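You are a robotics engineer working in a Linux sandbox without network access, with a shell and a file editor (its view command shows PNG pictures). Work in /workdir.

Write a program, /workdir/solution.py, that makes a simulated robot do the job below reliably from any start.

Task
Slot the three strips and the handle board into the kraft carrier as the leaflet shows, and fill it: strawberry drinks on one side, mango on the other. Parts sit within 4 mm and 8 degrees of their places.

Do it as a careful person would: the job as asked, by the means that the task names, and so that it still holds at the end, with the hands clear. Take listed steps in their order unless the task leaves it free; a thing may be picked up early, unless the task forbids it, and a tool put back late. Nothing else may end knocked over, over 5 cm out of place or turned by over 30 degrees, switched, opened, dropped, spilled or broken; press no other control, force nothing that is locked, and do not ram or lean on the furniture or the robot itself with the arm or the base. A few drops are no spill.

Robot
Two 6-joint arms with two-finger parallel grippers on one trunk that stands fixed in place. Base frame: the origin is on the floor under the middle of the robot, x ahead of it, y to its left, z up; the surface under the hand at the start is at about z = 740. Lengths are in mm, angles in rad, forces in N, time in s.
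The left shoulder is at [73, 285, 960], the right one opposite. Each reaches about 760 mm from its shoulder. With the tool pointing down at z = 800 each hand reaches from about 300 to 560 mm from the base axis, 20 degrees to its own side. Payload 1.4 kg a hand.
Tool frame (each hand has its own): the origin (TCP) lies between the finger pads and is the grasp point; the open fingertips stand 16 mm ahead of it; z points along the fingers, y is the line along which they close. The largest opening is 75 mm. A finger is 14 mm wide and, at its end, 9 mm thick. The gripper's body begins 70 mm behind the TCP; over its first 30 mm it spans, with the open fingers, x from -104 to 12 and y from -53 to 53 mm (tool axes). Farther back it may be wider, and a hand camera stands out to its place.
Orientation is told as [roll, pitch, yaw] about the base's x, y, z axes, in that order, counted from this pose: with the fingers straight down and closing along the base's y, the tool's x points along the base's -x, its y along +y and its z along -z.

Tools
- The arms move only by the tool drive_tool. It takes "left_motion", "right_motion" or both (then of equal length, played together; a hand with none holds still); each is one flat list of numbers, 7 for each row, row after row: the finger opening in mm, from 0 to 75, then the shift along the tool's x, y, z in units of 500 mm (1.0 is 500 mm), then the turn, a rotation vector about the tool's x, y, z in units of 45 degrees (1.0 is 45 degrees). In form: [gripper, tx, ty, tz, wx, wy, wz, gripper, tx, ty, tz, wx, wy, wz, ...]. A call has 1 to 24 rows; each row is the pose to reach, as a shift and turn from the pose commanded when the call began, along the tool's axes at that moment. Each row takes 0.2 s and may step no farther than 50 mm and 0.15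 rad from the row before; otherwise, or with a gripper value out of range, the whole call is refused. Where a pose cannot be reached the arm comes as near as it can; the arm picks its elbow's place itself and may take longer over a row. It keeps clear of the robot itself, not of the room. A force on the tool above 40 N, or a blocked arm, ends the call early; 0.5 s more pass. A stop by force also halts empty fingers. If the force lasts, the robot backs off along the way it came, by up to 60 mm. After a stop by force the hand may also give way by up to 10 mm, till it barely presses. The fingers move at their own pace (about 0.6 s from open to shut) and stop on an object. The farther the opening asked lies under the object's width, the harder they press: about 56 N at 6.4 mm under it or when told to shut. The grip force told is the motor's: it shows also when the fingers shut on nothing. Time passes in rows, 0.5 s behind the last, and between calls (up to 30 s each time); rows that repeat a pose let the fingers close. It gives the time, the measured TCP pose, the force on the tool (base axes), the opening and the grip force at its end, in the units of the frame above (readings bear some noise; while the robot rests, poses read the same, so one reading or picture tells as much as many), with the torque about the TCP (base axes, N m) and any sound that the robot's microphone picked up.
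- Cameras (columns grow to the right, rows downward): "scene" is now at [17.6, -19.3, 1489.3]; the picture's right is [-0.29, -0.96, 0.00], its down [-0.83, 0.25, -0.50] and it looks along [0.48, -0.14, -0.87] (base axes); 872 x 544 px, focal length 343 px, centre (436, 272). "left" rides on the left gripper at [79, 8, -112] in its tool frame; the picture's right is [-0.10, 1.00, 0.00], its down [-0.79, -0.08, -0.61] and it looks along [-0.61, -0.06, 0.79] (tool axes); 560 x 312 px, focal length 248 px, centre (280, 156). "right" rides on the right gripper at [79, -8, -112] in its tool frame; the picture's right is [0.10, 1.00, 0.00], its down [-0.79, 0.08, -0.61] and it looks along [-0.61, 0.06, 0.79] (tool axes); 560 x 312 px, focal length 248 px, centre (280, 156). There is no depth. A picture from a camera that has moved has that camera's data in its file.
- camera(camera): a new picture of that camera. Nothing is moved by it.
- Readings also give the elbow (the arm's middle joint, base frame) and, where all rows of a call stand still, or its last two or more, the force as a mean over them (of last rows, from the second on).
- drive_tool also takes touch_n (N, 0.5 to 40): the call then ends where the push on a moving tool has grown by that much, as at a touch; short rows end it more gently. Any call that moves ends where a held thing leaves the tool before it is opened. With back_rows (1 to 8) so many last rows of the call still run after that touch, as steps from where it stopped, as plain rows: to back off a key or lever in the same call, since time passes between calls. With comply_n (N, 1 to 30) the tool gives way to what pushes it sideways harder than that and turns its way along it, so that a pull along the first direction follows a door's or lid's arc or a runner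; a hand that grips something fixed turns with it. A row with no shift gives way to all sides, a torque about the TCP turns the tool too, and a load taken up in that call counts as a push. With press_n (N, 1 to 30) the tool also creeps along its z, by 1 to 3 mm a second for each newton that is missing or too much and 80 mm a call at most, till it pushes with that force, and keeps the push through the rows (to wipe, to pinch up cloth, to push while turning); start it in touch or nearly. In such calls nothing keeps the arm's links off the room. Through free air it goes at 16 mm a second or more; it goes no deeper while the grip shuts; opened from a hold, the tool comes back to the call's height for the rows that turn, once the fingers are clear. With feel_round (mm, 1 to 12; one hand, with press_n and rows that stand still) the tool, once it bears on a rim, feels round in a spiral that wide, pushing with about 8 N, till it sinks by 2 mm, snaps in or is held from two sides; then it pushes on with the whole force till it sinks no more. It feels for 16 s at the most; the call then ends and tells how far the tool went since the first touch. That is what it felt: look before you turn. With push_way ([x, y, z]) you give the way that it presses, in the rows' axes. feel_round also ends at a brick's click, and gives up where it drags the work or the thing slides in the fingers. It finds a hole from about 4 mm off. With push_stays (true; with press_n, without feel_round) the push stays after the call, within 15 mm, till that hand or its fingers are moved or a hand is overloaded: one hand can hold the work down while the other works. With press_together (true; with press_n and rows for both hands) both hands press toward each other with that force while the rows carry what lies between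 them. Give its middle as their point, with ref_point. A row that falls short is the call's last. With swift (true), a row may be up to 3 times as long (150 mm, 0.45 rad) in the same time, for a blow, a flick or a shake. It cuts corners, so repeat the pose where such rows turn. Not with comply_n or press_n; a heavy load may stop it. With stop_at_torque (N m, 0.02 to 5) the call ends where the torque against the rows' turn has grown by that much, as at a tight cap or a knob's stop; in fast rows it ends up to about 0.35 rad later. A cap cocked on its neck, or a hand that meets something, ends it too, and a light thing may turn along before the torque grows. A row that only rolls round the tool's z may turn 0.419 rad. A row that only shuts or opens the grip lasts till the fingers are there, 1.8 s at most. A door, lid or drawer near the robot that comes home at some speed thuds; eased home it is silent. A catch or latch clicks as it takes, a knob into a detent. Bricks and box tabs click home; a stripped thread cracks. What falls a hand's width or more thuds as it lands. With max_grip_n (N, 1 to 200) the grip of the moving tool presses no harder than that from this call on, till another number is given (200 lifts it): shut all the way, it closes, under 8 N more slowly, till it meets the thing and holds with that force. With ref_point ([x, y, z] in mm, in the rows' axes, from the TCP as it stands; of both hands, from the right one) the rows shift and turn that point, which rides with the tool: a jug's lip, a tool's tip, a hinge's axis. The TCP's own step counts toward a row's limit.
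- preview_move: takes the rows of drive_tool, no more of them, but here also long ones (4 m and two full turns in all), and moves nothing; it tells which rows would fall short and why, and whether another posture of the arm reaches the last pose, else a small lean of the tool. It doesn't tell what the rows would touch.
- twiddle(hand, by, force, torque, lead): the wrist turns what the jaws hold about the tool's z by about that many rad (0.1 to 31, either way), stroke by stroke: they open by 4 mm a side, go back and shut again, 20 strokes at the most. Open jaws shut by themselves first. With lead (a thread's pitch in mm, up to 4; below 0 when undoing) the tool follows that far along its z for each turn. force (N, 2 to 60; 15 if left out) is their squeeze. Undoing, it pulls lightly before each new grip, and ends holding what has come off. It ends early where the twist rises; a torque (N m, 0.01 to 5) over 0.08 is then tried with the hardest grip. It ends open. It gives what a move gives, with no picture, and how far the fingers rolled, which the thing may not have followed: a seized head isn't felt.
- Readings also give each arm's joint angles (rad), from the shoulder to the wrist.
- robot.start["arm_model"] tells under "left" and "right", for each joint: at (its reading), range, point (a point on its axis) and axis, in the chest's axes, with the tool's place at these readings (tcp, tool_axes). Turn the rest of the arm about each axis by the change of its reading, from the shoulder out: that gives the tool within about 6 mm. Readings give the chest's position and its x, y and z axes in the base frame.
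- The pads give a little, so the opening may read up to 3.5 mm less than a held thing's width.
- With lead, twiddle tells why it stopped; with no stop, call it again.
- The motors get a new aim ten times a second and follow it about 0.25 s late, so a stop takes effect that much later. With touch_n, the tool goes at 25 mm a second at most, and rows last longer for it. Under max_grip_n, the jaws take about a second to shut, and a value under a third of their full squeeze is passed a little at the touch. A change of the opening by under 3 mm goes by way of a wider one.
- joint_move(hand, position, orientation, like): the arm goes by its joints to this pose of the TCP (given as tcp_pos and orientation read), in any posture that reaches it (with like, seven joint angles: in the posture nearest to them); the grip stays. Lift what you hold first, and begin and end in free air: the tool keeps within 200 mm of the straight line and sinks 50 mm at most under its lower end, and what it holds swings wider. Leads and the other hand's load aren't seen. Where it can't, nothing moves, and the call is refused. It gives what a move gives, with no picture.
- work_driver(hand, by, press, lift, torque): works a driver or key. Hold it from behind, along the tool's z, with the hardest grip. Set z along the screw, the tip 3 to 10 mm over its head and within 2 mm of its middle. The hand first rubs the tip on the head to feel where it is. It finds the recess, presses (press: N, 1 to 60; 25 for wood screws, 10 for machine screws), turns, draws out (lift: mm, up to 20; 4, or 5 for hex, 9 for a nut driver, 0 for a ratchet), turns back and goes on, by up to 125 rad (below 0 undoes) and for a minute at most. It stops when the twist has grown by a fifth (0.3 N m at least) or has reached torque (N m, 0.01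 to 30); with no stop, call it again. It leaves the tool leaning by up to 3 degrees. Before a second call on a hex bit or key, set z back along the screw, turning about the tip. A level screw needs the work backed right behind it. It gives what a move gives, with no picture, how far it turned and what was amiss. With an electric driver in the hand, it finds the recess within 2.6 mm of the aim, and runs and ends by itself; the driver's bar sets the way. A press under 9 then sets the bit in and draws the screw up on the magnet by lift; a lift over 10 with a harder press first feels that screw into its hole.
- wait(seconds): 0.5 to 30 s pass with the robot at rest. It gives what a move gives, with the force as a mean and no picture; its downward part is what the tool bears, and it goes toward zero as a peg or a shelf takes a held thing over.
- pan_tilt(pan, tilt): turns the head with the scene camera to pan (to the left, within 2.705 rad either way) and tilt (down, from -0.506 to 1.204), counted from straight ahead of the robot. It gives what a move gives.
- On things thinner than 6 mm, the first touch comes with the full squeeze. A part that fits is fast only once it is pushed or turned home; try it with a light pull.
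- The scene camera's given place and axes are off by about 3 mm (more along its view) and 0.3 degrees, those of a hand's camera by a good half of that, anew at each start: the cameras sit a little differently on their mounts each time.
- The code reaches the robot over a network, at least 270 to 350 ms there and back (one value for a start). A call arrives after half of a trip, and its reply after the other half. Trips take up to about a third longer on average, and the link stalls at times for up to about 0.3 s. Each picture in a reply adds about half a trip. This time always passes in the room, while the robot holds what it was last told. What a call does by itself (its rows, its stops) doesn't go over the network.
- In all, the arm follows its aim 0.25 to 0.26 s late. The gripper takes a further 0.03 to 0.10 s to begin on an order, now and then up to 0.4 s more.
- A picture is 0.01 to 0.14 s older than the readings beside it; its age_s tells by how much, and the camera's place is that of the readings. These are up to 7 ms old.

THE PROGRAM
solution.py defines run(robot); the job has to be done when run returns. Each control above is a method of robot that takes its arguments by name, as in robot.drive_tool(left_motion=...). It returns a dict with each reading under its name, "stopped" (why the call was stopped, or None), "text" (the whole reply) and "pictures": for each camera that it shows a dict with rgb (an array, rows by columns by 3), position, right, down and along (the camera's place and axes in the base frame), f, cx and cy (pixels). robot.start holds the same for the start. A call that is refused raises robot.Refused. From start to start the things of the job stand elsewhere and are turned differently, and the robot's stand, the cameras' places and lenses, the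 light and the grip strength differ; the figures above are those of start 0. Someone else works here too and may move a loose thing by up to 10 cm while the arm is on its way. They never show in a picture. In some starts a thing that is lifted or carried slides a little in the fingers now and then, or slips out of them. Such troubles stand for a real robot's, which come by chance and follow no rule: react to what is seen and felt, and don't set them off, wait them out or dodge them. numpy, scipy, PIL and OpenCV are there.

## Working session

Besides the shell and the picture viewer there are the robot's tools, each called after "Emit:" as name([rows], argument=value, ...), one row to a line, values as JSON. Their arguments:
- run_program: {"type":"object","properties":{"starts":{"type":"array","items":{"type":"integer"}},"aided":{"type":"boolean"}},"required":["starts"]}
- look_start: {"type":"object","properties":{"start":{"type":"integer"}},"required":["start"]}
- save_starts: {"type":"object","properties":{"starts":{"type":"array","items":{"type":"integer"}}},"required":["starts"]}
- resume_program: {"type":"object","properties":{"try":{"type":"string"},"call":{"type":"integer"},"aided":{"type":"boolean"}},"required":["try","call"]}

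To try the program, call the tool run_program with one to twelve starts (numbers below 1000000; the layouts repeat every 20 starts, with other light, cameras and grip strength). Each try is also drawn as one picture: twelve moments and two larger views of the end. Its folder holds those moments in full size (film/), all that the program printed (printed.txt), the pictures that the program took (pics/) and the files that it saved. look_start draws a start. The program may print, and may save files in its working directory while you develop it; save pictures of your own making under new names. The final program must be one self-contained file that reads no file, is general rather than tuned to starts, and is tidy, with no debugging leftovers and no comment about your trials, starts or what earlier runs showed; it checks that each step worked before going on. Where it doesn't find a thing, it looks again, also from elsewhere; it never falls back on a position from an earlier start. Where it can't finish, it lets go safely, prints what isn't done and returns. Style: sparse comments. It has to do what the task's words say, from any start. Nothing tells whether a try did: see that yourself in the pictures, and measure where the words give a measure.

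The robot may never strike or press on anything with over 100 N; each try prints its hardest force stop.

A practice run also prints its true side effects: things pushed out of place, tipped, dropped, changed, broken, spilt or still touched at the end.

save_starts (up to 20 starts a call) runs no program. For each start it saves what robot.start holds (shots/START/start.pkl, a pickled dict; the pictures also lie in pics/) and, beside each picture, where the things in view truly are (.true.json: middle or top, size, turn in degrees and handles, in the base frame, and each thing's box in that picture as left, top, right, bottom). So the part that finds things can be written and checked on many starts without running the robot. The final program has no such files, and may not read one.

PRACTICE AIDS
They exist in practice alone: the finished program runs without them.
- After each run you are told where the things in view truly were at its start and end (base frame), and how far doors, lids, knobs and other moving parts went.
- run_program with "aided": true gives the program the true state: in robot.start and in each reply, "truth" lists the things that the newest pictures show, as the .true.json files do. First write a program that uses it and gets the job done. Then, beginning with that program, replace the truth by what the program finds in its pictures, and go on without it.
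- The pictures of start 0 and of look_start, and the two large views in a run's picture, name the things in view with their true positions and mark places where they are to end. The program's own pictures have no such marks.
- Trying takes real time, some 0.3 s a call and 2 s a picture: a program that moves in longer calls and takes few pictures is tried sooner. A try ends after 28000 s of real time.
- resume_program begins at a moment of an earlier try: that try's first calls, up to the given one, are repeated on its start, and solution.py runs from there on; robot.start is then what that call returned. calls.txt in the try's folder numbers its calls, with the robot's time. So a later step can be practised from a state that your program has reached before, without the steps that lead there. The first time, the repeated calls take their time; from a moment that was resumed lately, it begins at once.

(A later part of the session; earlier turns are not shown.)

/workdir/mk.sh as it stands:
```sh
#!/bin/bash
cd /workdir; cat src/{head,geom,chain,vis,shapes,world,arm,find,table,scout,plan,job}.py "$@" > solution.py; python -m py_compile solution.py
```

```bash
cd /workdir && cat src/find.py
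```

```text
def grid(low, high, spacing):
    return np.stack(np.meshgrid(*(np.arange(a, b + 1, spacing) for a, b in zip(low, high))), -1).reshape(-1, 2)


def lookup(view, image, P, unseen=0):
    """The image's values where the points show; unseen where the robot or the picture's border hides them."""
    U = view.pixels(P)
    I = np.clip(np.rint(U), 0, view.size - 1).astype(int)
    return np.where(view.open_at(U), image[I[..., 1], I[..., 0]], unseen)


def on_table(spots, height=0.0):
    return np.c_[spots, np.full(len(spots), TABLE + height)]


def loose_root(shift=4.0, angle=3.0):
    return np.diag(sigmas(shift, shift, 2, .4, .4, angle))


def edge_values(view, maps, C, H):
    """For marks with middles C and half spans H in the camera's frame: the maps' values there, and their sizes."""
    U = C[..., :2] / np.maximum(C[..., 2:], 1)
    t = H[..., :2] - U * H[..., 2:]
    kind = np.rint(np.arctan2(t[..., 0], -t[..., 1]) / np.pi * 12).astype(int) % 12
    I = np.clip(np.rint(U * view.f + view.c), 0, view.size - 1).astype(int)
    return maps[kind, I[..., 1], I[..., 0]] * ((I > 0) & (I < view.size - 1)).all(-1), np.hypot(t[..., 0], t[..., 1])


def outline(shape, eye):
    """Marks on those edges of the shape that are seen from the eye."""
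    edges = shape.edges(eye)
    mid, half = pieces(edges, np.linalg.norm(edges[:, 1] - edges[:, 0], axis=1) / shape.radius * 5)
    seen = ~shape.hides(eye, mid)
    return mid[seen], half[seen]


def sweep(view, shape, spots, yaws, others=(), tries=6):
    """Tries a shape standing at every spot and heading; returns the best fits, the best first."""
    if not len(spots):
        return []
    maps, back, scores = view.slopes * view.free, inverse(view.T), []
    for yaw in yaws:
        T = flat(*spots.mean(0), yaw)
        mid, half = (P @ (back @ T)[:3, :3].T for P in outline(shape, apply(inverse(T), view.T[:3, 3])))
        C = (apply(back, on_table(spots))[:, None] + mid).astype(np.float32)
        scores.append(edge_values(view, maps, C, half)[0].mean(1))
    scores, fits = np.array(scores), []
    for _ in range(tries):
        k, i = np.unravel_index(scores.argmax(), scores.shape)
        alike, near = np.abs(wrap(yaws - yaws[k], np.pi)) < .15, np.linalg.norm(spots - spots[i], axis=1)
        scores[np.ix_(alike, near < shape.radius / 8)] = -1
        T = flat(*spots[i], yaws[k])
        fits.append(refine(view, shape, T, T, loose_root(), others, (4, 3, 2)))
    return sorted(fits, key=lambda fit: -fit.score)


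def table_top(view):
    """The mask of the table top, with what stands on it."""
    green = cv2.morphologyEx((view.tints['table'] > .5).astype(np.uint8), cv2.MORPH_OPEN, np.ones((5, 5)))
    return cv2.fillConvexPoly(green, cv2.convexHull(cv2.findNonZero(green)), 1) if green.any() else green


def open_spots(view, low, high, spacing, others):
    """Spots on the table top that no leaflet hides and no other thing stands on."""
    spots = grid(low, high, spacing)
    spots = spots[lookup(view, table_top(view), on_table(spots)) > 0]
    spots = spots[~hidden(view.T[:3, 3], on_table(spots, 30), [other for other in others if other[0] is LEAFLET])]
    for shape, T in others:
        if len(shape.slabs):
            spots = spots[gap(shape, T, on_table(spots, 10)) > 10]
    return spots


def find_brown(view, shape, low, high, yaw, others=()):
    """The carrier, the rack or the stand, with what stands in it; yaw is a guess, good to a quarter turn."""
    spots, brown = open_spots(view, low, high, 4.0, others), view.tints['brown']
    width = np.abs(shape.lines[..., :2]).max((0, 1)).min() * .6
    around = np.c_[grid((-width, -width), (width, width), width), np.full(9, 18)]
    spots = spots[lookup(view, brown, on_table(spots)[:, None] + around).mean(1) > .7]
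    fits = sweep(view, shape, spots, yaw + np.radians(np.arange(-90, 90, 3.0)), others)
    return fits[0] if fits else Fit(np.eye(4))


def find_leaflets(view):
    """The job's leaflet, and the next one to its right."""
    yaws, found = np.radians(np.arange(-96, -83, 1.0)), []
    spots = grid((400, -300), (720, 300), 4.0)
    green, along = view.tints['table'], np.linspace(-200, 200, 15)[:, None] * Y
    for _ in range(2):
        foot = on_table(spots)[:, None] + along
        fits = sweep(view, LEAFLET, spots[lookup(view, green, foot + (22, 0, 25)).mean(1) < .05], yaws, tries=6)
        if not fits or fits[0].share < .4:
            break
        found.append(fits[0])
        spots = fits[0].T[:2, 3] + grid((-40, -620), (40, -470), 4.0)
    return found


CAP_TOP = np.array([(0, 0, 84), (7, 0, 84), (-7, 0, 84), (0, 7, 84), (0, -7, 84)], float)


def capped(view, flavour, T, others=()):
    """How much of the cap of a bottle at T has its colour, or is hidden by the others."""
    P = apply(T, CAP_TOP)
    return np.maximum(lookup(view, view.tints[flavour], P), hidden(view.T[:3, 3], P, others)).mean()


def find_bottles(view, others):
    """Standing bottles, as (flavour, fit), the surest first."""
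    spots, colours, found = open_spots(view, NEAR, FAR, 2.5, others), view.tints, []
    if not len(spots):
        return []
    base = on_table(spots)
    toward = unit((view.T[:3, 3] - base) * (1, 1, 0))
    for flavour in FLAVOURS:
        cap = lookup(view, colours[flavour], base[:, None] + CAP_TOP).mean(1)
        shoulder = lookup(view, colours[flavour], base + 17.5 * toward + Z * 63)
        label = lookup(view, cv2.blur(colours[flavour], (3, 3)), base + 19 * toward + Z * 46)
        score = cap - .3 * shoulder + .2 * label - (cap < .6)
        for _ in range(24):
            i = score.argmax()
            if score[i] < .5:
                break
            score[np.linalg.norm(spots - spots[i], axis=1) < 12] = -1
            T = flat(*spots[i], 0)
            fit = refine(view, BOTTLE, T, T, loose_root(3, .01), others, (3, 2))
            if capped(view, flavour, fit.T) > .6:
                found.append((flavour, fit))
    single = []
    for flavour, fit in sorted(found, key=lambda f: -f[1].score):
        if all(np.linalg.norm(fit.T[:2, 3] - other.T[:2, 3]) > 33 for _, other in single):
            single.append((flavour, fit))
    return single


def silhouettes(view, things):
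    """The mask of the pixels that the things cover."""
    mask = np.zeros_like(view.free)
    for shape, T in things:
        if shape is not TRUNK and apply(inverse(view.T) @ T, shape.skin)[:, 2].min() > 15:
            cv2.fillConvexPoly(mask, cv2.convexHull(np.rint(view.pixels(apply(T, shape.skin))).astype(np.int32)), 1)
    return mask


class Clutter:
    """Where the table holds something other than the known things, by a picture from the head."""
    LOW, HIGH, PITCH = np.array([170, -700]), np.array([720, 450]), 5

    def __init__(self, view, things):
        spots = on_table(grid(self.LOW, self.HIGH, self.PITCH))
        foreign = table_top(view) * (view.tints['table'] < .15) * (1 - silhouettes(view, things))
        cells = lookup(view, foreign, spots, 1) * ~hidden(view.T[:3, 3], spots, things[:1])
        cells = cells.reshape((self.HIGH - self.LOW)[::-1] // self.PITCH + 1).astype(np.uint8)
        cells = cv2.morphologyEx(cells, cv2.MORPH_OPEN, np.ones((3, 3)))
        self.distances = cv2.distanceTransform(1 - cells, cv2.DIST_L2, 5) * self.PITCH

    def gap(self, P):
        I = np.rint((np.clip(P[:, :2], self.LOW, self.HIGH) - self.LOW) / self.PITCH).astype(int)
        return np.hypot(self.distances[I[:, 1], I[:, 0]], np.maximum(P[:, 2] - CLUTTER, 0))


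def depths(view, things):
    """For each pixel, how far away the nearest of the things is, and whether that is a card."""
    far, card = np.full(view.free.shape, 1e4, np.float32), np.zeros_like(view.free)
    for shape, T in things:
        rows, columns = np.nonzero(silhouettes(view, [(shape, T)]))
        eye, rays = apply(inverse(T), view.T[:3, 3]), view.rays(np.c_[columns, rows]) @ T[:3, :3] + 1e-9
        for box in shape.slabs:
            half = box[3:6] + box[6] * np.array([.8, .8, 0])
            ends = (box[:3] - eye + np.array([[-half], [half]])) / rays
            enter = ends.min(0).max(1)
            hit = enter < np.minimum(ends.max(0).min(1), far[rows, columns])
            far[rows[hit], columns[hit]], card[rows[hit], columns[hit]] = enter[hit], shape in (STRIP, BOARD)
    return far, card


class Traces:
    """The edges and colours in a picture that could come from a missing part rather than from the other things."""

    def __init__(self, view, shape, tint, others):
        self.view = view = view.halved() if view.T[2, 3] < TABLE + 450 else view
        self.shape, self.others, self.marks = shape, others, outline(shape, shape.middle + Y * 400)
        known = np.zeros(view.free.shape, np.float32)
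        for k, (other, T) in enumerate(others):
            mid, half = view.marks(other, T, others[:k] + others[k + 1:])
            ends = view.pixels(apply(T, np.stack([mid - 1.25 * half, mid + 1.25 * half], 1)))
            cv2.polylines(known, list(np.rint(ends).astype(np.int32)), False, 1, 2)
        self.edges = view.slopes * view.free * (1 - .7 * known)
        self.tinted = view.tints[tint] * view.free

    def in_reach(self, P):
        leaflets = [other for other in self.others if other[0] is LEAFLET]
        return ((P[:, :2] > NEAR) & (P[:, :2] < FAR)).all(1) & ~hidden(self.view.T[:3, 3], P, leaflets)

    def scattered(self, count, random, propped):
        """Random middles and turns, flat on the table or propped; each middle is on the ray of a tinted pixel."""
        view, shape, U = self.view, self.shape, np.argwhere(self.tinted > .25)[:, ::-1]
        weights = self.in_reach(view.on_level(U, TABLE + 20)) * self.tinted[U[:, 1], U[:, 0]].astype(float) ** 2
        if not weights.any():
            return None
        U = random.choice(U, count, p=weights / weights.sum()) + random.normal(0, 1.2, (count, 2))
        sometimes = lambda share, low, high: random.uniform(low, high, count) * (random.random(count) < share) * propped
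        on_edge = random.integers(4, size=count) * np.pi / 2 + sometimes(.4, -.8, .8)
        R = Rotation.from_euler('ZXZ', np.c_[random.uniform(0, 2 * np.pi, count), sometimes(.85, -1.6, 1.6), on_edge])
        R = R.as_matrix() @ turn(X * np.pi / 2)
        return view.on_level(U, TABLE + shape.depth(R) + R[:, 2] @ shape.middle + sometimes(.6, 0, 60)), R

    def contour(self, middles, R):
        """How much of the part's outline the picture shows, for each of these poses."""
        view, (mid, half) = self.view, self.marks
        turned = (R.transpose(0, 2, 1) @ view.T[:3, :3]).astype(np.float32)
        C = apply(inverse(view.T), middles).astype(np.float32)[:, None]
        C = C + (mid - self.shape.middle).astype(np.float32) @ turned
        values, sizes = edge_values(view, self.edges, C, half.astype(np.float32) @ turned)
        return (values * sizes).sum(1)


class BottleTraces(Traces):
    def __init__(self, view, shape, tint, others):
        super().__init__(view, shape, tint, others)
        self.tinted *= 1 - .5 * silhouettes(self.view, [other for other in others if other[0] is BOTTLE])
        self.pale = (1 - self.view.tints[tint]) * (1 - self.view.tints['table'])

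    def facing(self, middles, R):
        """The turns with y toward the camera, and how squarely each shows its side."""
        x = np.cross(unit(self.view.T[:3, 3] - middles), R[:, :, 2])
        return np.stack([unit(x), np.cross(R[:, :, 2], unit(x)), R[:, :, 2]], 2), np.linalg.norm(x, axis=1)

    def colour(self, middles, R):
        R = self.facing(middles, R)[0].transpose(0, 2, 1)
        mean = lambda image, P: lookup(self.view, image, middles[:, None] + (np.array(P) - BOTTLE.middle) @ R).mean(1)
        tinted = mean(self.tinted, [(0, 19, 25), (0, 19, 50), (-13, 13, 38), (13, 13, 38), (0, 11, 82)])
        return tinted * (.3 + mean(self.pale, [(-9, 16, 9), (9, 16, 9), (-7, 15, 64), (7, 15, 64)]))

    def likeness(self, middles, R):
        turned, side = self.facing(middles, R)
        return self.contour(middles, turned) * side * (.2 + self.colour(middles, R))


class CardTraces(Traces):
    def __init__(self, view, shape, tint, others):
        super().__init__(view, shape, tint, others)
        view, self.face = self.view, shape.face - shape.middle
        self.far, cards = depths(view, others)
        ground = view.on_level(grid((0, 0), view.size - 1, 1), TABLE + 20)
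        plain = self.in_reach(ground).reshape(cards.shape) * table_top(view) * (1 - cv2.dilate(cards, np.ones((3, 3))))
        self.evidence = cv2.GaussianBlur(self.tinted * (1.1 + .9 * plain) - view.free, (0, 0), .6).astype(np.float32)
        self.tinted = cv2.blur(self.tinted * plain, (5, 5))

    def colour(self, middles, R):
        """The card's colour under the visible part of its face, summed over the solid angle that this takes up."""
        P = middles[:, None] + self.face @ R.transpose(0, 2, 1)
        away, U = P - self.view.T[:3, 3], np.rint(self.view.pixels(P))
        distance, I = np.linalg.norm(away, axis=2), np.clip(U, 0, self.view.size - 1).astype(int)
        seen = (I == U).all(2) & (distance < self.far[I[..., 1], I[..., 0]] + 3)
        size = (np.abs(away @ R[:, :, 1:2])[..., 0] / distance + .05) * ((self.view.T[2, 3] - TABLE) / distance) ** 2
        return (self.evidence[I[..., 1], I[..., 0]] * seen * size).mean(1)

    def likeness(self, middles, R):
        return self.colour(middles, R) + .25 * self.contour(middles, R) / self.shape.radius


def unrest(shape, others, middles, R):
    """By how many mm each pose cuts into the table or a thing, or is off the table with nothing to lean on."""
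    balls = shape.balls[::1 if shape is BOTTLE else 2]
    P = (middles[:, None] + (balls[:, :3] - shape.middle) @ R.transpose(0, 2, 1)).reshape(-1, 3)
    room = np.full(len(P), 30.0)
    for other, T in others:
        near = np.abs(apply(inverse(T), P) - other.box[0]) < other.box[1] + 30
        near = near[:, 0] & near[:, 1] & near[:, 2]
        room[near] = np.minimum(room[near], gap(other, T, P[near]))
    room = room.reshape(len(middles), -1)
    inside, room = 1.5 * np.maximum((room == 0).sum(1) - 4, 0), room.min(1) - balls[0, 3]
    height = middles[:, 2] - R[:, 2] @ shape.middle - shape.depth(R) - TABLE
    slant = 30 * (np.abs(R[:, 2, 2]) if shape is BOTTLE else np.hypot(R[:, 0, 1], R[:, 1, 1]))
    loose = np.minimum(np.abs(height) + slant, room)
    return np.maximum(-height - 2, 0) + np.maximum(-room - 5, 0) + inside + np.maximum(loose - 4, 0)


def likely_poses(traces, random):
    """Poses of the missing part over the table top that suit the pictures, each from another hill of the score."""
    shape, others, overview, found = traces[0].shape, traces[0].others, traces[0].view, []
    top = table_top(overview)

    def score(p, R):
        there = lookup(overview, top, on_table(p[:, :2]), 1) * traces[0].in_reach(p)
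        return there * sum(each.likeness(p, R) for each in traces) * np.exp(-.04 * unrest(shape, others, p, R))

    for each in traces:
        for p, R in filter(None, [each.scattered(30000 if shape is BOTTLE else 8000, random, k > 0) for k in range(3)]):
            keep = np.argsort(-each.colour(p, R))[:len(p) // 6]
            keep = keep[np.argsort(-each.likeness(p[keep], R[keep]))[:2000]]
            keep = keep[np.argsort(-score(p[keep], R[keep]))[:30 if shape is BOTTLE else 12]]
            found += zip(p[keep], R[keep])
    if not found:
        return []
    p, R = map(np.array, zip(*found))
    for sigma in np.geomspace(3.5, .8, 7) if shape is BOTTLE else np.geomspace(6, .8, 14):
        steps = random.normal(0, sigma, (len(p), 30, 6)) * (np.arange(30) > 0)[:, None]
        p = (p[:, None] + steps[..., :3]).reshape(-1, 3)
        R = (turn(steps[..., 3:].reshape(-1, 3) / shape.radius).reshape(-1, 30, 3, 3) @ R[:, None]).reshape(-1, 3, 3)
        values = score(p, R)
        best = values.reshape(-1, 30).argmax(1) + np.arange(0, len(p), 30)
        p, R, values = p[best], R[best], values[best]
    poses = []
    while len(poses) < 12 and values.max() > 0:
        i = values.argmax()
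        poses.append(pose(p[i] - R[i] @ shape.middle, R[i]))
        values[(np.linalg.norm(p - p[i], axis=1) < 12) & (R[:, :, 2] @ R[i, :, 2] > .92)] = 0
    return poses


def find_fallen(views, shape, tint, others, guesses, random):
    """A part in whatever pose suits all the views best; returns its fit to the last of them."""
    root = carry(pose(-shape.middle)) * sigmas(1.5, 1.5, 1.5, 2, 2, 2)
    tints = [cv2.dilate(view.tints[tint], np.ones((5, 5))) for view in views]
    traces = [(BottleTraces if shape is BOTTLE else CardTraces)(view, shape, tint, others) for view in views]

    def judged(T):
        total = 0
        for view in views:
            fit = refine(view, shape, T, T, root, others, (3, 2))
            T, total = fit.T, total + fit.score * (fit.count > 0)
        middle, R = apply(T, [shape.middle]), T[None, :3, :3]
        if shape is BOTTLE:
            spot = apply(T, CAP_TOP) if T[2, 2] > .9 else middle
            tinted = max(lookup(view, image, spot).mean() for view, image in zip(views, tints)) >= .6
        else:
            colour = sum(each.colour(middle, R)[0] for each in traces)
            tinted, total = colour > .08 * (len(views) > 1), total + 60 * colour
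        strain = unrest(shape, others, middle, R)[0]
        if not tinted or strain > (9 if len(views) > 1 else 20):
            return -1e3, Fit(T)
        return total - strain - .12 * (T[2, 3] - shape.depth(R)[0] - TABLE), fit

    poses = [*guesses, *likely_poses(traces[:1] + traces[1:][-2:], random)]
    results = sorted(map(judged, poses), key=lambda result: -result[0])[:3]
    reverse = pose(shape.middle, turn(Y * np.pi)) @ pose(-shape.middle)
    results += [judged(T) for _, fit in results for T in (fit.T, fit.T @ reverse)]
    return max(results, key=lambda result: result[0], default=(0, Fit(np.eye(4))))[1]
```

```bash
cd /workdir && cat src/shapes.py; cat dev/harness.py | head -80; cat dev/cfg.py dev/e9.py
```

```text
def slab(a, b, c, at=(0, 0, 0), rounded=0.0):
    """A collision box with full sizes a, b, c, standing on the point at; its upright edges may be rounded."""
    return np.r_[at[0], at[1], at[2] + c / 2, a / 2 - rounded, b / 2 - rounded, c / 2, rounded]


def gap(shape, T, P):
    """Distances of points from the slabs of a shape at T."""
    slabs, P = shape.slabs.T[..., None].astype(np.float32), apply(inverse(T), P).T.astype(np.float32, order='C')
    x, y, z = np.maximum(np.abs(P[:, None] - slabs[:3]) - slabs[3:6], 0) ** 2
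    return np.sqrt((np.maximum(np.sqrt(x + y) - slabs[6], 0) ** 2 + z).min(0))


def beads(line, spacing, radius=0.0):
    line, out = np.array(line, float), []
    for a, b in zip(line, line[1:]):
        out.append(np.linspace(a, b, int(np.linalg.norm(b - a) / spacing) + 1, endpoint=False))
    out = np.vstack(out + [line[-1]])
    return np.c_[out, np.full(len(out), radius)]


class Shape:
    """Solids that hide, edges to be seen, slabs to keep clear of and balls that stand for it when it is carried."""

    def __init__(self, solids, edges, slabs=(), balls=None):
        self.solids, self.lines, self.slabs, self.balls = solids, np.vstack(edges), np.array(slabs), balls
        self.skin = corners = self.lines.reshape(-1, 3)
        self.middle = (corners.min(0) + corners.max(0)) / 2
        self.radius = np.linalg.norm(corners - self.middle, axis=1).max() + 1
        if len(slabs):
            reach = self.slabs[:, 3:6] + self.slabs[:, 6:] * (1, 1, 0)
            low, high = (self.slabs[:, :3] - reach).min(0), (self.slabs[:, :3] + reach).max(0)
            self.box = (low + high) / 2, (high - low) / 2

    def depth(self, R):
        """How far the shape reaches below its origin, when turned by each of R."""
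        return -(R[:, 2] @ self.skin.T).min(1)

    def edges(self, eye):
        return self.lines

    def hides(self, eye, P):
        return np.any([np.zeros(len(P), bool)] + [s.hides(eye, P) for s in self.solids], 0)


class Bottle(Shape):
    profile = np.array([(0, 17.2), (1.5, 18.5), (4, 19.1), (58, 19.2), (62, 18.6), (66, 17), (70, 14.6), (74, 11.5),
                        (79.3, 11.5), (79.4, 12.4), (84, 12.4)])

    def __init__(self):
        rings = [self.ring(z) for z in (19.6, 55.6, 79.4, 84)]
        super().__init__([], [np.stack([r, np.roll(r, 1, 0)], 1) for r in rings],
                         [slab(38, 38, 65, rounded=19), slab(32, 32, 72, rounded=16), slab(25, 25, 84, rounded=12.5)],
                         beads([(0, 0, 15), (0, 0, 65)], 12, 21))
        self.middle, self.radius = Z * 42, 47
        self.body = np.vstack([self.ring(z, 32) for z in self.profile[:8, 0]])
        self.skin = np.vstack([self.ring(z) for z in (0, 4, 58, 84)])

    def ring(self, z, n=16):
        a = np.arange(n) * 2 * np.pi / n
        r = np.interp(z, *self.profile.T) * (1 + 3.3 / n ** 2)
        return np.c_[r * np.cos(a), r * np.sin(a), np.full(n, z)]

    def edges(self, eye):
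        ahead = unit(self.middle - eye)
        side = unit(np.cross(ahead, (.1, .2, 1)))
        d = self.body - eye
        shadow = 1e3 * np.c_[d @ side, d @ np.cross(ahead, side)] / np.maximum(d @ ahead, 1)[:, None]
        rim = self.body[cv2.convexHull(shadow.astype(np.float32), returnPoints=False)[:, 0]]
        rim = np.stack([rim, np.roll(rim, 1, 0)], 1)
        return np.vstack([self.lines, rim[rim[..., 2].max(1) < self.profile[7, 0]]])

    def hides(self, eye, P):
        d = unit(eye - P)
        nearest = ((self.middle - P) * d).sum(1, keepdims=True)
        t = np.maximum(nearest + np.linspace(-46, 46, 40), 1)
        Q = P[:, None] + t[..., None] * d[:, None]
        return (np.hypot(Q[..., 0], Q[..., 1]) < np.interp(Q[..., 2], *self.profile.T, 0, 0) - .5).any(1)


class Group(Shape):
    def __init__(self, parts):
        super().__init__([], [apply(T, shape.lines) for shape, T in parts], parts[0][0].slabs)
        self.parts = parts

    def edges(self, eye):
        return np.vstack([apply(T, shape.edges(apply(inverse(T), eye))) for shape, T in self.parts])

    def hides(self, eye, P):
        return hidden(eye, P, self.parts)


class Card(Shape):
    """A piece of card that stands on its lower edge, its length along x; face holds points spread over it."""

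    def __init__(self, half_outline, slabs, holes=()):
        outline = half_outline + [(-x, z) for x, z in half_outline[::-1]]
        solid = Prism([outline, *holes], -CARD / 2, CARD / 2, pose(R=turn(X * np.pi / 2)))
        super().__init__([solid], [solid.edges()], slabs, beads([(x, 0, z) for x, z in outline + outline[:1]], 10, 2))
        x, z = np.meshgrid(np.linspace(-.92, .92, 8) * self.box[1][0], np.linspace(.07, 1.93, 6) * self.box[1][2])
        points = vector(x.ravel(), 0, z.ravel())
        self.face = points[solid.hides(Y * 1e4, points - 5 * Y)]


def carrier_shape():
    outer, inner = rectangle(178, 91), rectangle(172.2, 85.3)
    walls = Prism([outer, inner], 0, RIM)
    ribs = [rectangle(3, 5.5, x + a, y) for x in SLOTS_X for a in (-3.25, 3.25) for y in (-40.25, 40.25)]
    edges = [walls.edges([RIM], False), Prism([outer], 0, RIM).edges([0]), Prism([inner], FLOOR, RIM).edges([FLOOR])]
    slabs = [slab(178, 91, FLOOR), *(slab(184, 6, RIM, (0, y, 0)) for y in (-45.6, 45.6)),
             *(slab(6, 97, RIM, (x, 0, 0)) for x in (-89.1, 89.1))]
    return Shape([walls, Prism(ribs, FLOOR, 44)], edges, slabs)


def block_shape(a, b, c, grooves=()):
    solid, sides = Prism([rectangle(a, b)], 0, c), [-b / 2, *(y + d for y in grooves for d in (-3, 3)), b / 2]
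    bars = [slab(a, high - low, c, (0, (low + high) / 2, 0)) for low, high in zip(sides[::2], sides[1::2])]
    return Shape([solid], [solid.edges()], [slab(a, b, 2), *bars])


def trunk_shape():
    plate = Prism([rectangle(238, 850, 37)], 700, 858)
    bases = [slab(84, 130, 915, (60, y, 0), 42) for y in (-300, 300)]
    return Shape([plate], [plate.edges()], [slab(110, 110, 1600, rounded=55), slab(238, 860, 852, (37, 0, 0)), *bases])


def leaflet_shape():
    solid = Prism([rectangle(420, 305, 0, 152.5)], -1, 0, pose(R=turn(X * np.pi / 3)))
    steps = [slab(420, 200 - .56 * z, 15, (0, 100 + .28 * z, z)) for z in range(0, 270, 15)]
    return Shape([solid], [solid.edges([0], False)], steps + [slab(1500, 40, 500, (0, 225, 0))])


def slot(x, depth):
    return [(x - 4.7, 0), (x - 1.65, 4), (x - 1.65, depth), (x + 1.65, depth), (x + 1.65, 4), (x + 4.7, 0)]


CARRIER, RACK, STAND = carrier_shape(), block_shape(104, 121, 16, RACK_Y), block_shape(187, 33, 17, [0])
BOTTLE, LEAFLET, TRUNK = Bottle(), leaflet_shape(), trunk_shape()
STRIP = Card([(40.7, 0), (42.2, 2), (42.2, 54), (4.7, 54), (1.65, 50), (1.65, 23)], [slab(84, CARD, 54)])
HOLE = [(24.7 + 10 * np.cos(a), 84 + 10 * np.sin(a)) for a in np.linspace(-np.pi / 2, np.pi / 2, 5)]
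BOARD = Card(slot(0, 24)[3:] + slot(43, 24) + [(83.5, 0), (85, 2), (85, 54), (60, 54), (48, 108)],
             [slab(170, CARD, 54), slab(120, CARD, 72), slab(112, CARD, 90), slab(104, CARD, 108)],
             [HOLE + [(-x, z) for x, z in HOLE[::-1]]])

# A finger in the tool frame, y counted outward from its pad: what its camera sees of it, and its sections along z.
FINGER_BACK = np.array([(7.2, 1.7, 14.3), (7.17, 4.69, -1.79), (7.43, 6.64, -13.93), (7.8, 9.87, -22.79),
                        (7.8, 13.66, -31.8), (7.91, 20.72, -48.95)])
FINGER_PAD = np.array([(7.2, 1.7, 14.3), (5.32, 0, 14.69), (-4.65, -.13, 14.34), (-17.36, -.36, -1.69),
                       (-28.84, .4, -14.86), (-42.29, 1.32, -29.87)])
FINGER_CUTS = np.array([[(x, y, z) for x in (near, far) for y in (inner, outer)] for z, near, far, inner, outer in
                        [(15, 6, -5, 0, 2), (-1, 7, -22, 0, 4.7), (-14, 7.5, -35, 0, 6.7), (-29, 8, -50, 1, 13),
                         (-44, 8, -91, 2, 19), (-62, 8, -91, 3, 23)]], float)
WRIST = np.array([(-44, 0, -125, 42), (25, 0, -115, 25), (55, 0, -125, 25), (91, 0, -128, 30)])


def both_fingers(points, width):
    points = points + Y * width / 2
    return np.concatenate([points, points * (1, -1, 1)])


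def finger_shape(width):
    return Shape([], [both_fingers(np.stack([line[:-1], line[1:]], 1), width) for line in (FINGER_BACK, FINGER_PAD)])


def hand_hulls(width):
    fingers = both_fingers(np.concatenate([FINGER_CUTS[:-1], FINGER_CUTS[1:]], 1), width)
    return [*fingers, np.array([(x, y, z) for x in (-104, 12) for y in (-57, 57) for z in (-65, -100)], float)]


def hand_balls(width):
    stout = FINGER_CUTS.copy()
    stout[1:4, 2:, 0] -= 8
    stout[0, 1::2, 1] += 2
    finger = np.vstack([beads(stout[:, k], 6)[:, :3] for k in range(4)])
    fingers = both_fingers(finger, width)
    body = [(x, y, -82, 20) for x in np.linspace(-88, -4, 4) for y in np.linspace(-40, 40, 4)]
    return np.vstack([np.c_[fingers, np.zeros(len(fingers))], body, WRIST])


def hand_bulk(width):
    body = [(x, y, -78, 36) for x in (-76, -16) for y in (-30, 30)]
    fingers = both_fingers(np.array([(-5, 2, 0), (-18, 8, -32), (-50, 8, -45)]), width)
    return np.vstack([body, np.c_[fingers, [16, 25, 25] * 2], WRIST])


def guard_balls():
    """What the robot itself keeps clear of its trunk and shoulders."""
    fingers = both_fingers(FINGER_CUTS[[0, 2, 4, 5]].reshape(-1, 3), 75)
    return np.vstack([np.c_[fingers, np.full(len(fingers), 15)], (85, -7, -121, 26), (85, 7, -121, 26), WRIST[0]])


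def carried(T, balls):
    """The balls as each of the poses T carries them."""
    P = balls[:, :3] @ T[:, :3, :3].transpose(0, 2, 1) + T[:, None, :3, 3]
    return np.dstack([P, np.broadcast_to(balls[:, 3], P.shape[:2])])


def apart(a, b):
    """The least distance between two sets of balls, for each pair of sets."""
    a, b = a[:, :, None], b[:, None]
    return (np.linalg.norm(a[..., :3] - b[..., :3], axis=-1) - a[..., 3] - b[..., 3]).min((1, 2))


import pickle, time, os, sys, traceback
np.set_printoptions(suppress=True, precision=1, linewidth=200)
LOG, PICS = open('trace.txt', 'w'), []
def say(*a): print(*a, file=LOG, flush=True)
def name(job, b):
    for k, v in vars(job).items():
        if k in ('parts','cards'): continue
        if v is b: return k
        if isinstance(v, list) and any(x is b for x in v) and k != 'things': return k[:-1] + str([x is b for x in v].index(True))
    for k, v in job.bottles.items():
        if b in v: return k[0] + str(v.index(b))
    return 'fingers'
def six(d): return '[%.2f %.2f %.2f | %.1f %.1f %.1f]' % (*d[:3], *np.degrees(d[3:]))
class Spy:
    def __init__(s, r): s.r, s.start, s.Refused, s.n, s.last = r, r.start, r.Refused, 0, None
    def __getattr__(s, k):
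        def f(**a):
            o = getattr(s.r, k)(**a); s.n += 1; s.last = o
            if k == 'camera': s.pic = o
            elif o['stopped'] or 'out of reach' in o['text']:
                say('   !!', s.n, o['stopped'], [l for l in o['text'].split('\n') if 'reach' in l]); print('call', s.n, 'stopped:', o['stopped'])
            return o
        return f
FITS = []
def spy(cls, fn, after):
    old = getattr(cls, fn)
    def f(*a, **k):
        r = old(*a, **k); after(r, *a, **k); return r
    setattr(cls, fn, f)
def before(cls, fn, pre):
    old = getattr(cls, fn)
    def f(*a, **k):
        pre(*a, **k); return old(*a, **k)
    setattr(cls, fn, f)
_refine, _search = refine, search
def refine(*a, **k):
    f = _refine(*a, **k); FITS.append(f); return f
def search(*a, **k):
    n = len(FITS); f = _search(*a, **k); del FITS[n:]; FITS.append(f); return f
def on_look(v, job, arm=None, **k):
    o = job.robot.pic; hand = arm.hand if arm else 'scene'
    v.entry = dict(pic=o['pictures'][hand], hand=hand, truth=o.get('truth'), call=job.robot.n); PICS.append(v.entry); snap(job, v)
    say(' look', len(PICS) - 1, hand, 'call', job.robot.n)
def snap(job, v):
    v.entry.update(T=v.camera.T, free=np.packbits(v.free), things=[(name(job, b), b.T) for b in job.things if b.known], arms=[(a.T, a.width) for a in job.arms])
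_measure = Station.measure
def measure(job, v, b, *a, **k):
    FITS.clear(); T0 = inverse(v.camera.T) @ b.T; ok = _measure(job, v, b, *a, **k); snap(job, v)
    m = pose(b.shape.middle) if b.shape else np.eye(4)
    say('    ', name(job, b), 'ok' if ok else 'none' if ok is None else 'FAIL', ' '.join('%.2f/%d' % (f.share, f.count) for f in FITS), six(unstep(inverse(T0 @ m) @ inverse(v.camera.T) @ b.T @ m)) if ok else '')
    return ok
Station.measure = measure
spy(Station, 'look', on_look)
_locate = Station.locate
def locate(job, v, *a, **k):
    FITS.clear(); T0 = v.camera.T; ok = _locate(job, v, *a, **k); snap(job, v)
    say('     locate', 'ok' if ok else 'FAIL', ' '.join('%.2f/%d' % (f.share, f.count) for f in FITS), six(unstep(inverse(T0) @ v.camera.T))); return ok
Station.locate = locate
spy(Job, 'unsure', lambda r, *a: say('   unsure %.2f' % r))
spy(Station, 'travel', lambda r, j, arm, goal: say(' travel', arm.hand, goal[:3, 3], 'yaw %.0f tilt %.0f' % (np.degrees(np.arctan2(-goal[0, 1], goal[1, 1])), -np.degrees(np.arcsin(goal[2, 0]))), 'miss %.1f' % arm.miss(goal)))
spy(Arm, 'slide', lambda r, arm, goal, *a, **k: say('  slide', arm.hand, goal[:3, 3], 'err', arm.T[:3, 3] - goal[:3, 3], '%.1f°' % np.degrees(np.linalg.norm(unstep(inverse(goal) @ arm.T)[3:])), 'F', arm.robot.last[arm.hand + '_wrist_force'], 'w', arm.width))
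spy(Arm, 'jaws', lambda r, arm, w, **k: say('  jaws', arm.hand, w, '->', arm.width))
spy(Job, 'off', lambda r, j, p, s: p.parent is j.carrier or say('   off', six(r)))
JOINTS=[]
_follow=Arm.follow
def follow(arm,path,free=True,**k):
    x=arm.belief.x; e=dict(hand=arm.hand,read0=arm.read.copy(),aim0=arm.aim.copy(),q0=arm.q,path=np.array(path),off=x[arm.offset]+x[arm.play],lash=x[arm.lash],band=arm.band(path[-1]),free=free,load=arm.load is not None)
    r=_follow(arm,path,free,**k); e.update(read1=arm.read.copy(),aim1=arm.aim.copy(),sent=arm.sent,q1=arm.q,call=arm.robot.n); JOINTS.append(e); return r
Arm.follow=follow
before(Arm,'send',lambda arm,aims,**k: setattr(arm,'sent',np.array(aims)))
SHAPES=('CARRIER', 'RACK', 'STAND', 'LEAFLET', 'STRIP', 'BOARD', 'BOTTLE', 'TRUNK')
def checkpoint(job):
    r = job.robot
    class P(pickle.Pickler):
        def persistent_id(s, o):
            if o is r: return 'robot'
            if isinstance(o, Shape): return next((k for k in SHAPES if globals()[k] is o), None)
            return o.__name__ if isinstance(o, type) and globals().get(o.__name__) is o and o.__module__.startswith('<') else None
DROP.update(p=0); MOST=7
class Enough(Exception): pass
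def _enough(j):
    checkpoint(j)
    if sum(map(j.seated,j.parts))>=globals().get('STOP',99) or j.troubles>=globals().get('MOST',5): raise Enough
before(Job,'advance',_enough); before(Job,'take_stock',_enough)
before(Job,'pick',lambda j,p,a,G: say('==== PICK',name(j,p),a.hand,'span',span(p.shape,G),'at',G[:3,3],'z',(p.T@G)[:3,2],'y',(p.T@G)[:3,1]))
before(Job,'insert',lambda j,a,p,s: say('==== INSERT',name(j,p),a.hand))
_print=print
def print(*a,**k):
    if a and a[0]=='Looking again:': say('TROUBLE',*a[1:])
    _print(*a,**k)
def run(robot):
    spy_=Spy(robot); R=globals().get('RESUME')
    if R and R.endswith('start.pkl'):
        s=pickle.load(open(R,'rb')); s.update(robot.wait(seconds=.5)); s['pictures']={k:robot.camera(camera=k)['pictures'][k] for k in ('scene','left','right')}; spy_.start=s
        job=Job(spy_); globals().get('HOOK',id)(job)
    elif R:
        job=restore(R,spy_); globals().get('HOOK',id)(job)
        if globals().get('GO'):
            t=job.take_stock; job.take_stock=lambda: job.__dict__.pop('take_stock')
    else: job=Job(spy_)
    try:
        job.work()
    except Enough: pass
    except Exception as e:
        say(traceback.format_exc()); print('CRASH',repr(e)[:100])
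    else:
        job.finish()
    print('seated',sum(map(job.seated,job.parts)),'cpu %.0f'%time.process_time()); finish(job)
```

```bash
cd /workdir && ./mk.sh && cp solution.py old/final_candidate1.py && wc solution.py && awk 'length>120' solution.py | wc -l; python -m pyflakes solution.py 2>&1 | head; grep -n "#" solution.py
```

```text
  2260  14038 111540 solution.py
0
python3.13: No module named pyflakes
548:# A finger in the tool frame, y counted outward from its pad: what its camera sees of it, and its sections along z.
2085:            if part.shape is BOTTLE:  # its label may catch on the side that it is pressed against
```

View /workdir/start0/pics/000_scene.png

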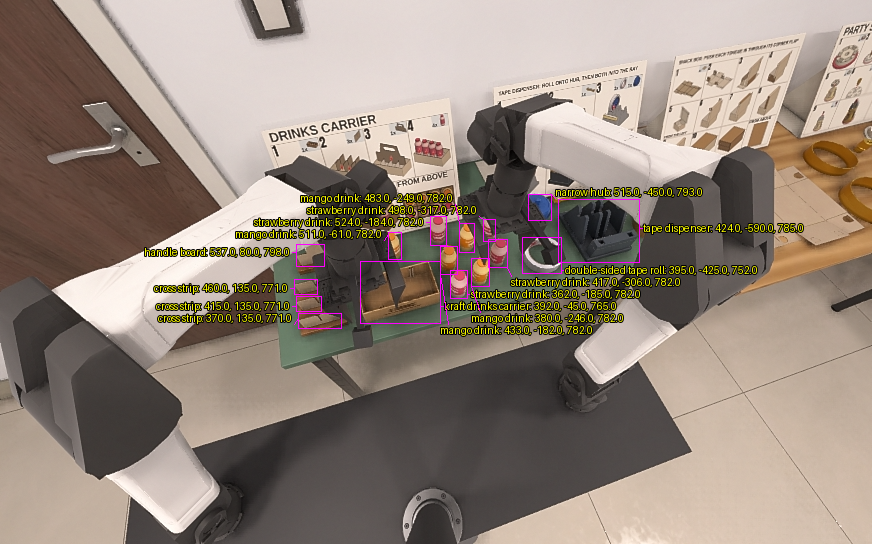

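Emit:
run_program(starts=[101,114])

```text
start 101: the program ran to its end; ended at 773 s after 359 calls; force stops 0; side effects: none; picture: runs/043_start101/film.png
truly, at the start (base frame, mm): kraft drinks carrier middle [290.0, 20.0, 765.0], turned -91.0 degrees; cross strip middle [270.0, 185.0, 771.0], turned -90.0 degrees; cross strip middle [315.0, 185.0, 771.0], turned -90.0 degrees; cross strip middle [360.0, 185.0, 771.0], turned -90.0 degrees; handle board middle [437.0, 130.0, 798.0], turned -90.0 degrees; strawberry drink middle [392.0, -19.0, 782.0], turned 147.0 degrees; strawberry drink middle [410.0, -266.0, 782.0], turned 19.0 degrees; strawberry drink middle [249.0, -268.0, 782.0], turned -4.0 degrees; strawberry drink middle [426.0, -92.0, 782.0], turned -103.0 degrees; mango drink middle [257.0, -146.0, 782.0], turned -68.0 degrees; mango drink middle [332.0, -158.0, 782.0], turned -66.0 degrees; mango drink middle [335.0, -273.0, 782.0], turned -16.0 degrees; mango drink middle [406.0, -153.0, 782.0], turned 4.0 degrees; double-sided tape roll middle [295.0, -375.0, 752.0], turned -90.0 degrees; leaflet middle [578.0, -7.0, 873.0], turned -90.0 degrees; narrow hub middle [415.0, -400.0, 793.0], turned -90.0 degrees
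truly, at the end (base frame, mm): kraft drinks carrier middle [290.0, 20.0, 765.0], turned -91.0 degrees; cross strip middle [291.0, 63.0, 771.0], turned -1.0 degrees; cross strip middle [291.0, 20.0, 771.0], turned -1.0 degrees; cross strip middle [290.0, -24.0, 771.0], turned -1.0 degrees; handle board middle [290.0, 20.0, 798.0], turned -91.0 degrees; strawberry drink middle [268.0, -44.0, 786.0], turned 60.0 degrees; strawberry drink middle [268.0, -1.0, 786.0], turned 179.0 degrees; strawberry drink middle [268.0, 87.0, 786.0], turned 148.0 degrees; strawberry drink middle [267.0, 42.0, 786.0], turned 31.0 degrees; mango drink middle [310.0, -44.0, 786.0], turned -47.0 degrees; mango drink middle [312.0, 82.0, 786.0], turned -39.0 degrees; mango drink middle [314.0, 42.0, 786.0], turned -19.0 degrees; mango drink middle [312.0, -1.0, 786.0], turned -18.0 degrees; double-sided tape roll middle [295.0, -375.0, 752.0], turned -90.0 degrees; narrow hub middle [415.0, -400.0, 793.0], turned -90.0 degrees; tape dispenser middle [324.0, -540.0, 785.0], turned -90.0 degrees
truly, parts that move: light switch rocker turns from -7 (shut) to 7 (open) degrees: 7 at the start, 7 to 7 on the way, 7 at the end; door lever turns from 0 (shut) to 40 (open) degrees: -0 at the start, -0 to -0 on the way, -0 at the end
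The carrier is built and filled.

start 114: the program ran to its end; ended at 1837 s after 569 calls; force stops 0; side effects: drinks strawberry1 on the floor; picture: runs/043_start114/film.png
truly, at the start (base frame, mm): kraft drinks carrier middle [309.0, -100.0, 765.0], turned -90.0 degrees; cross strip middle [270.0, 85.0, 771.0], turned -90.0 degrees; cross strip middle [315.0, 85.0, 771.0], turned -90.0 degrees; cross strip middle [360.0, 85.0, 771.0], turned -90.0 degrees; handle board middle [437.0, 30.0, 798.0], turned -90.0 degrees; strawberry drink middle [266.0, -263.0, 782.0], turned -106.0 degrees; strawberry drink middle [419.0, -103.0, 782.0], turned 84.0 degrees; strawberry drink middle [254.0, -382.0, 782.0], turned 43.0 degrees; strawberry drink middle [394.0, -10.0, 782.0], turned 89.0 degrees; mango drink middle [403.0, -205.0, 782.0], turned 37.0 degrees; mango drink middle [333.0, -320.0, 782.0], turned -17.0 degrees; mango drink middle [408.0, -356.0, 782.0], turned 122.0 degrees; mango drink middle [418.0, -280.0, 782.0], turned 11.0 degrees; double-sided tape roll middle [295.0, -475.0, 752.0], turned -90.0 degrees; narrow hub middle [415.0, -500.0, 793.0], turned -90.0 degrees; leaflet middle [576.0, -131.0, 873.0], turned -91.0 degrees
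truly, at the end (base frame, mm): kraft drinks carrier middle [310.0, -101.0, 765.0], turned -90.0 degrees; cross strip middle [310.0, -57.0, 771.0], turned 0.0 degrees; cross strip middle [310.0, -101.0, 771.0], turned 0.0 degrees; cross strip middle [310.0, -144.0, 771.0], turned 180.0 degrees; handle board middle [310.0, -101.0, 798.0], turned -90.0 degrees; strawberry drink middle [289.0, -166.0, 786.0], turned 94.0 degrees; strawberry drink middle [290.0, -35.0, 786.0], turned -150.0 degrees; strawberry drink middle [288.0, -121.0, 786.0], turned -111.0 degrees; mango drink middle [333.0, -36.0, 786.0], turned 45.0 degrees; mango drink middle [333.0, -123.0, 786.0], turned 2.0 degrees; mango drink middle [331.0, -167.0, 786.0], turned 111.0 degrees; mango drink middle [332.0, -81.0, 786.0], turned 25.0 degrees; double-sided tape roll middle [295.0, -475.0, 752.0], turned -90.0 degrees; narrow hub middle [415.0, -500.0, 793.0], turned -90.0 degrees; tape dispenser middle [324.0, -640.0, 785.0], turned -90.0 degrees; tape rest bar middle [452.0, -640.0, 753.0], turned -90.0 degrees
truly, parts that move: light switch rocker turns from -7 (shut) to 7 (open) degrees: 7 at the start, 7 to 7 on the way, 7 at the end
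Looking again: a part slipped out of the fingers
Looking again: a part slipped out of the fingers
Looking again: a part slipped out of the fingers
Looking again: the next part is not to be seen, or out of reach
Looking again: the next part is not to be seen, or out of reach
Looking again: the next part is not to be seen, or out of reach
Looking again: the next part is not to be seen, or out of reach
Looking again: the next part is not to be seen, or out of reach
Looking again: the next part is not to be seen, or out of reach
Looking again: the next part is not to be seen, or out of reach
Looking again: the next part is not to be seen, or out of reach
Looking again: the next part is not to be seen, or out of reach
Not in place: a strawberry drink
```

View /workdir/runs/043_start114/film.png

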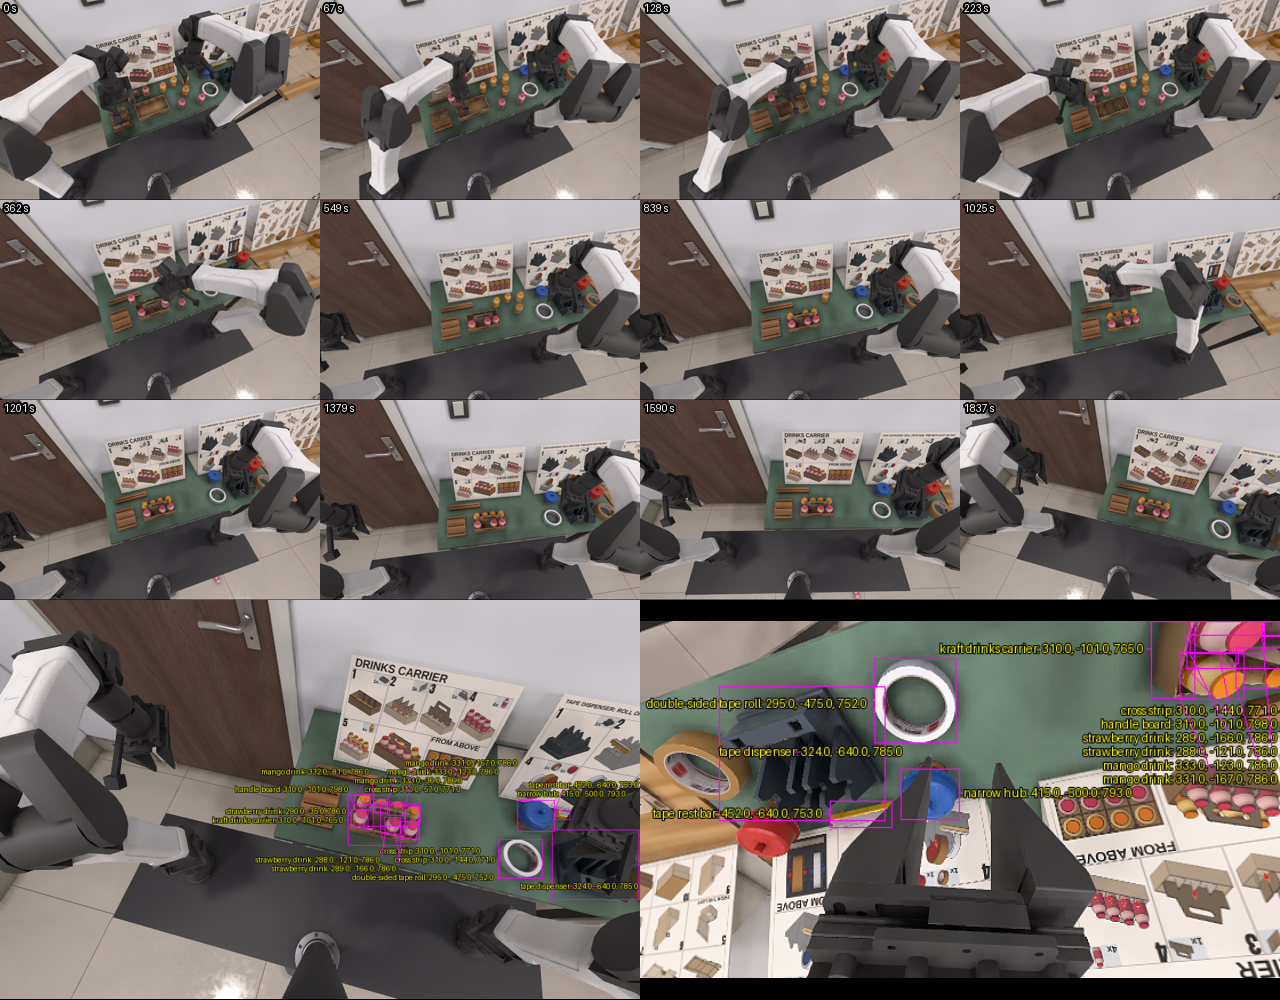

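```bash
cd /workdir && cat runs/043_start114/printed.txt | head -30; ls runs/043_start114 runs/043_start114/film; ls runs/043_start114/pics | wc -l; grep -n "pan_tilt" runs/043_start114/calls.txt | head; sed -n 1,3p runs/043_start114/calls.txt
```

```text
Looking again: a part slipped out of the fingers
Looking again: a part slipped out of the fingers
Looking again: a part slipped out of the fingers
Looking again: the next part is not to be seen, or out of reach
Looking again: the next part is not to be seen, or out of reach
Looking again: the next part is not to be seen, or out of reach
Looking again: the next part is not to be seen, or out of reach
Looking again: the next part is not to be seen, or out of reach
Looking again: the next part is not to be seen, or out of reach
Looking again: the next part is not to be seen, or out of reach
Looking again: the next part is not to be seen, or out of reach
Looking again: the next part is not to be seen, or out of reach
Not in place: a strawberry drink
runs/043_start114:
calls.txt
film
film.png
pics
printed.txt
solution.py

runs/043_start114/film:
00_0s.png
01_67s.png
02_128s.png
03_223s.png
04_362s.png
05_549s.png
06_839s.png
07_1025s.png
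08_1201s.png
09_1379s.png
10_1590s.png
11_1837s.png
362
246:246 545.1 s pan_tilt
418:418 1082.5 s pan_tilt
440:440 1197.2 s pan_tilt
461:461 1295.0 s pan_tilt
477:477 1376.4 s pan_tilt
502:502 1504.6 s pan_tilt
519:519 1586.8 s pan_tilt
541:541 1706.2 s pan_tilt
1 0.9 s drive_tool
2 2.0 s drive_tool
3 7.7 s drive_tool
```

```bash
cd /workdir && sed -n 150,290p runs/043_start114/calls.txt | awk '{printf "%s:%s:%s  ", $1,$2,substr($4,1,3)} END {print ""}'; ls runs/043_start114/pics | grep png | sed -n 45,100p | tr '\n' ' '
```

```text
150:316.7:dri  151:317.8:dri  152:318.1:cam  153:320.6:dri  154:322.1:dri  155:323.9:dri  156:326.0:dri  157:326.4:cam  158:329.4:dri  159:330.6:dri  160:332.9:dri  161:333.2:cam  162:342.0:dri  163:342.3:cam  164:345.4:dri  165:345.7:cam  166:347.1:dri  167:348.9:dri  168:351.3:dri  169:351.6:cam  170:357.0:dri  171:357.4:cam  172:361.4:dri  173:362.5:dri  174:362.9:cam  175:365.7:dri  176:367.1:dri  177:369.0:dri  178:370.8:dri  179:371.1:cam  180:373.5:dri  181:374.8:dri  182:377.1:dri  183:377.4:cam  184:385.4:dri  185:390.7:dri  186:391.0:cam  187:393.9:dri  188:394.3:cam  189:396.2:dri  190:397.2:dri  191:398.2:dri  192:399.4:dri  193:401.9:dri  194:402.2:cam  195:409.4:dri  196:414.0:dri  197:414.4:cam  198:418.5:dri  199:419.6:dri  200:419.9:cam  201:422.9:dri  202:423.2:cam  203:426.4:dri  204:427.8:dri  205:429.5:dri  206:431.5:dri  207:431.8:cam  208:435.4:dri  209:437.0:dri  210:439.3:dri  211:439.8:cam  212:448.1:dri  213:448.5:cam  214:451.2:dri  215:452.4:dri  216:452.8:cam  217:454.9:dri  218:456.2:dri  219:458.6:dri  220:458.9:cam  221:462.9:dri  222:464.0:dri  223:465.2:dri  224:466.3:dri  225:472.0:dri  226:474.1:dri  227:474.4:cam  228:484.8:dri  229:485.1:cam  230:498.8:dri  231:501.3:dri  232:501.6:cam  233:504.6:dri  234:504.9:cam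  235:506.8:dri  236:508.6:dri  237:511.0:dri  238:511.4:cam  239:518.2:dri  240:518.6:cam  241:537.9:dri  242:538.9:dri  243:539.9:dri  244:541.4:dri  245:543.6:dri  246:545.1:pan  247:548.8:dri  248:549.1:cam  249:559.1:dri  250:559.4:cam  251:566.5:dri  252:573.2:dri  253:574.5:dri  254:574.8:cam  255:584.0:dri  256:585.3:dri  257:591.2:dri  258:591.6:cam  259:602.8:dri  260:603.1:cam  261:614.1:dri  262:620.7:dri  263:621.0:cam  264:633.3:dri  265:639.9:dri  266:640.2:cam  267:656.4:dri  268:656.7:cam  269:671.2:dri  270:671.6:cam  271:688.3:dri  272:688.6:cam  273:691.1:dri  274:691.5:cam  275:692.9:dri  276:693.9:dri  277:695.2:dri  278:697.6:dri  279:698.0:cam  280:702.3:dri  281:702.6:cam  282:705.7:dri  283:706.9:dri  284:707.9:dri  285:708.3:cam  286:711.3:dri  287:712.9:dri  288:714.8:dri  289:716.8:dri  290:717.2:cam  
164_right.png 166_right.png 170_right.png 176_right.png 180_right.png 186_right.png 190_right.png 193_right.png 195_right.png 199_right.png 201_right.png 205_right.png 210_right.png 214_right.png 218_left.png 220_left.png 226_left.png 230_left.png 233_left.png 235_left.png 241_left.png 245_left.png 247_left.png 250_left.png 255_left.png 262_scene.png 264_right.png 268_right.png 270_right.png 274_right.png 276_scene.png 285_scene.png 287_right.png 291_left.png 296_right.png 298_right.png 302_left.png 305_right.png 308_right.png 310_right.png 312_right.png 315_right.png 320_right.png 322_right.png 326_right.png 331_right.png 335_right.png 338_right.png 340_right.png 345_right.png 347_right.png 350_right.png 355_right.png 359_right.png 362_right.png 364_right.png 
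```

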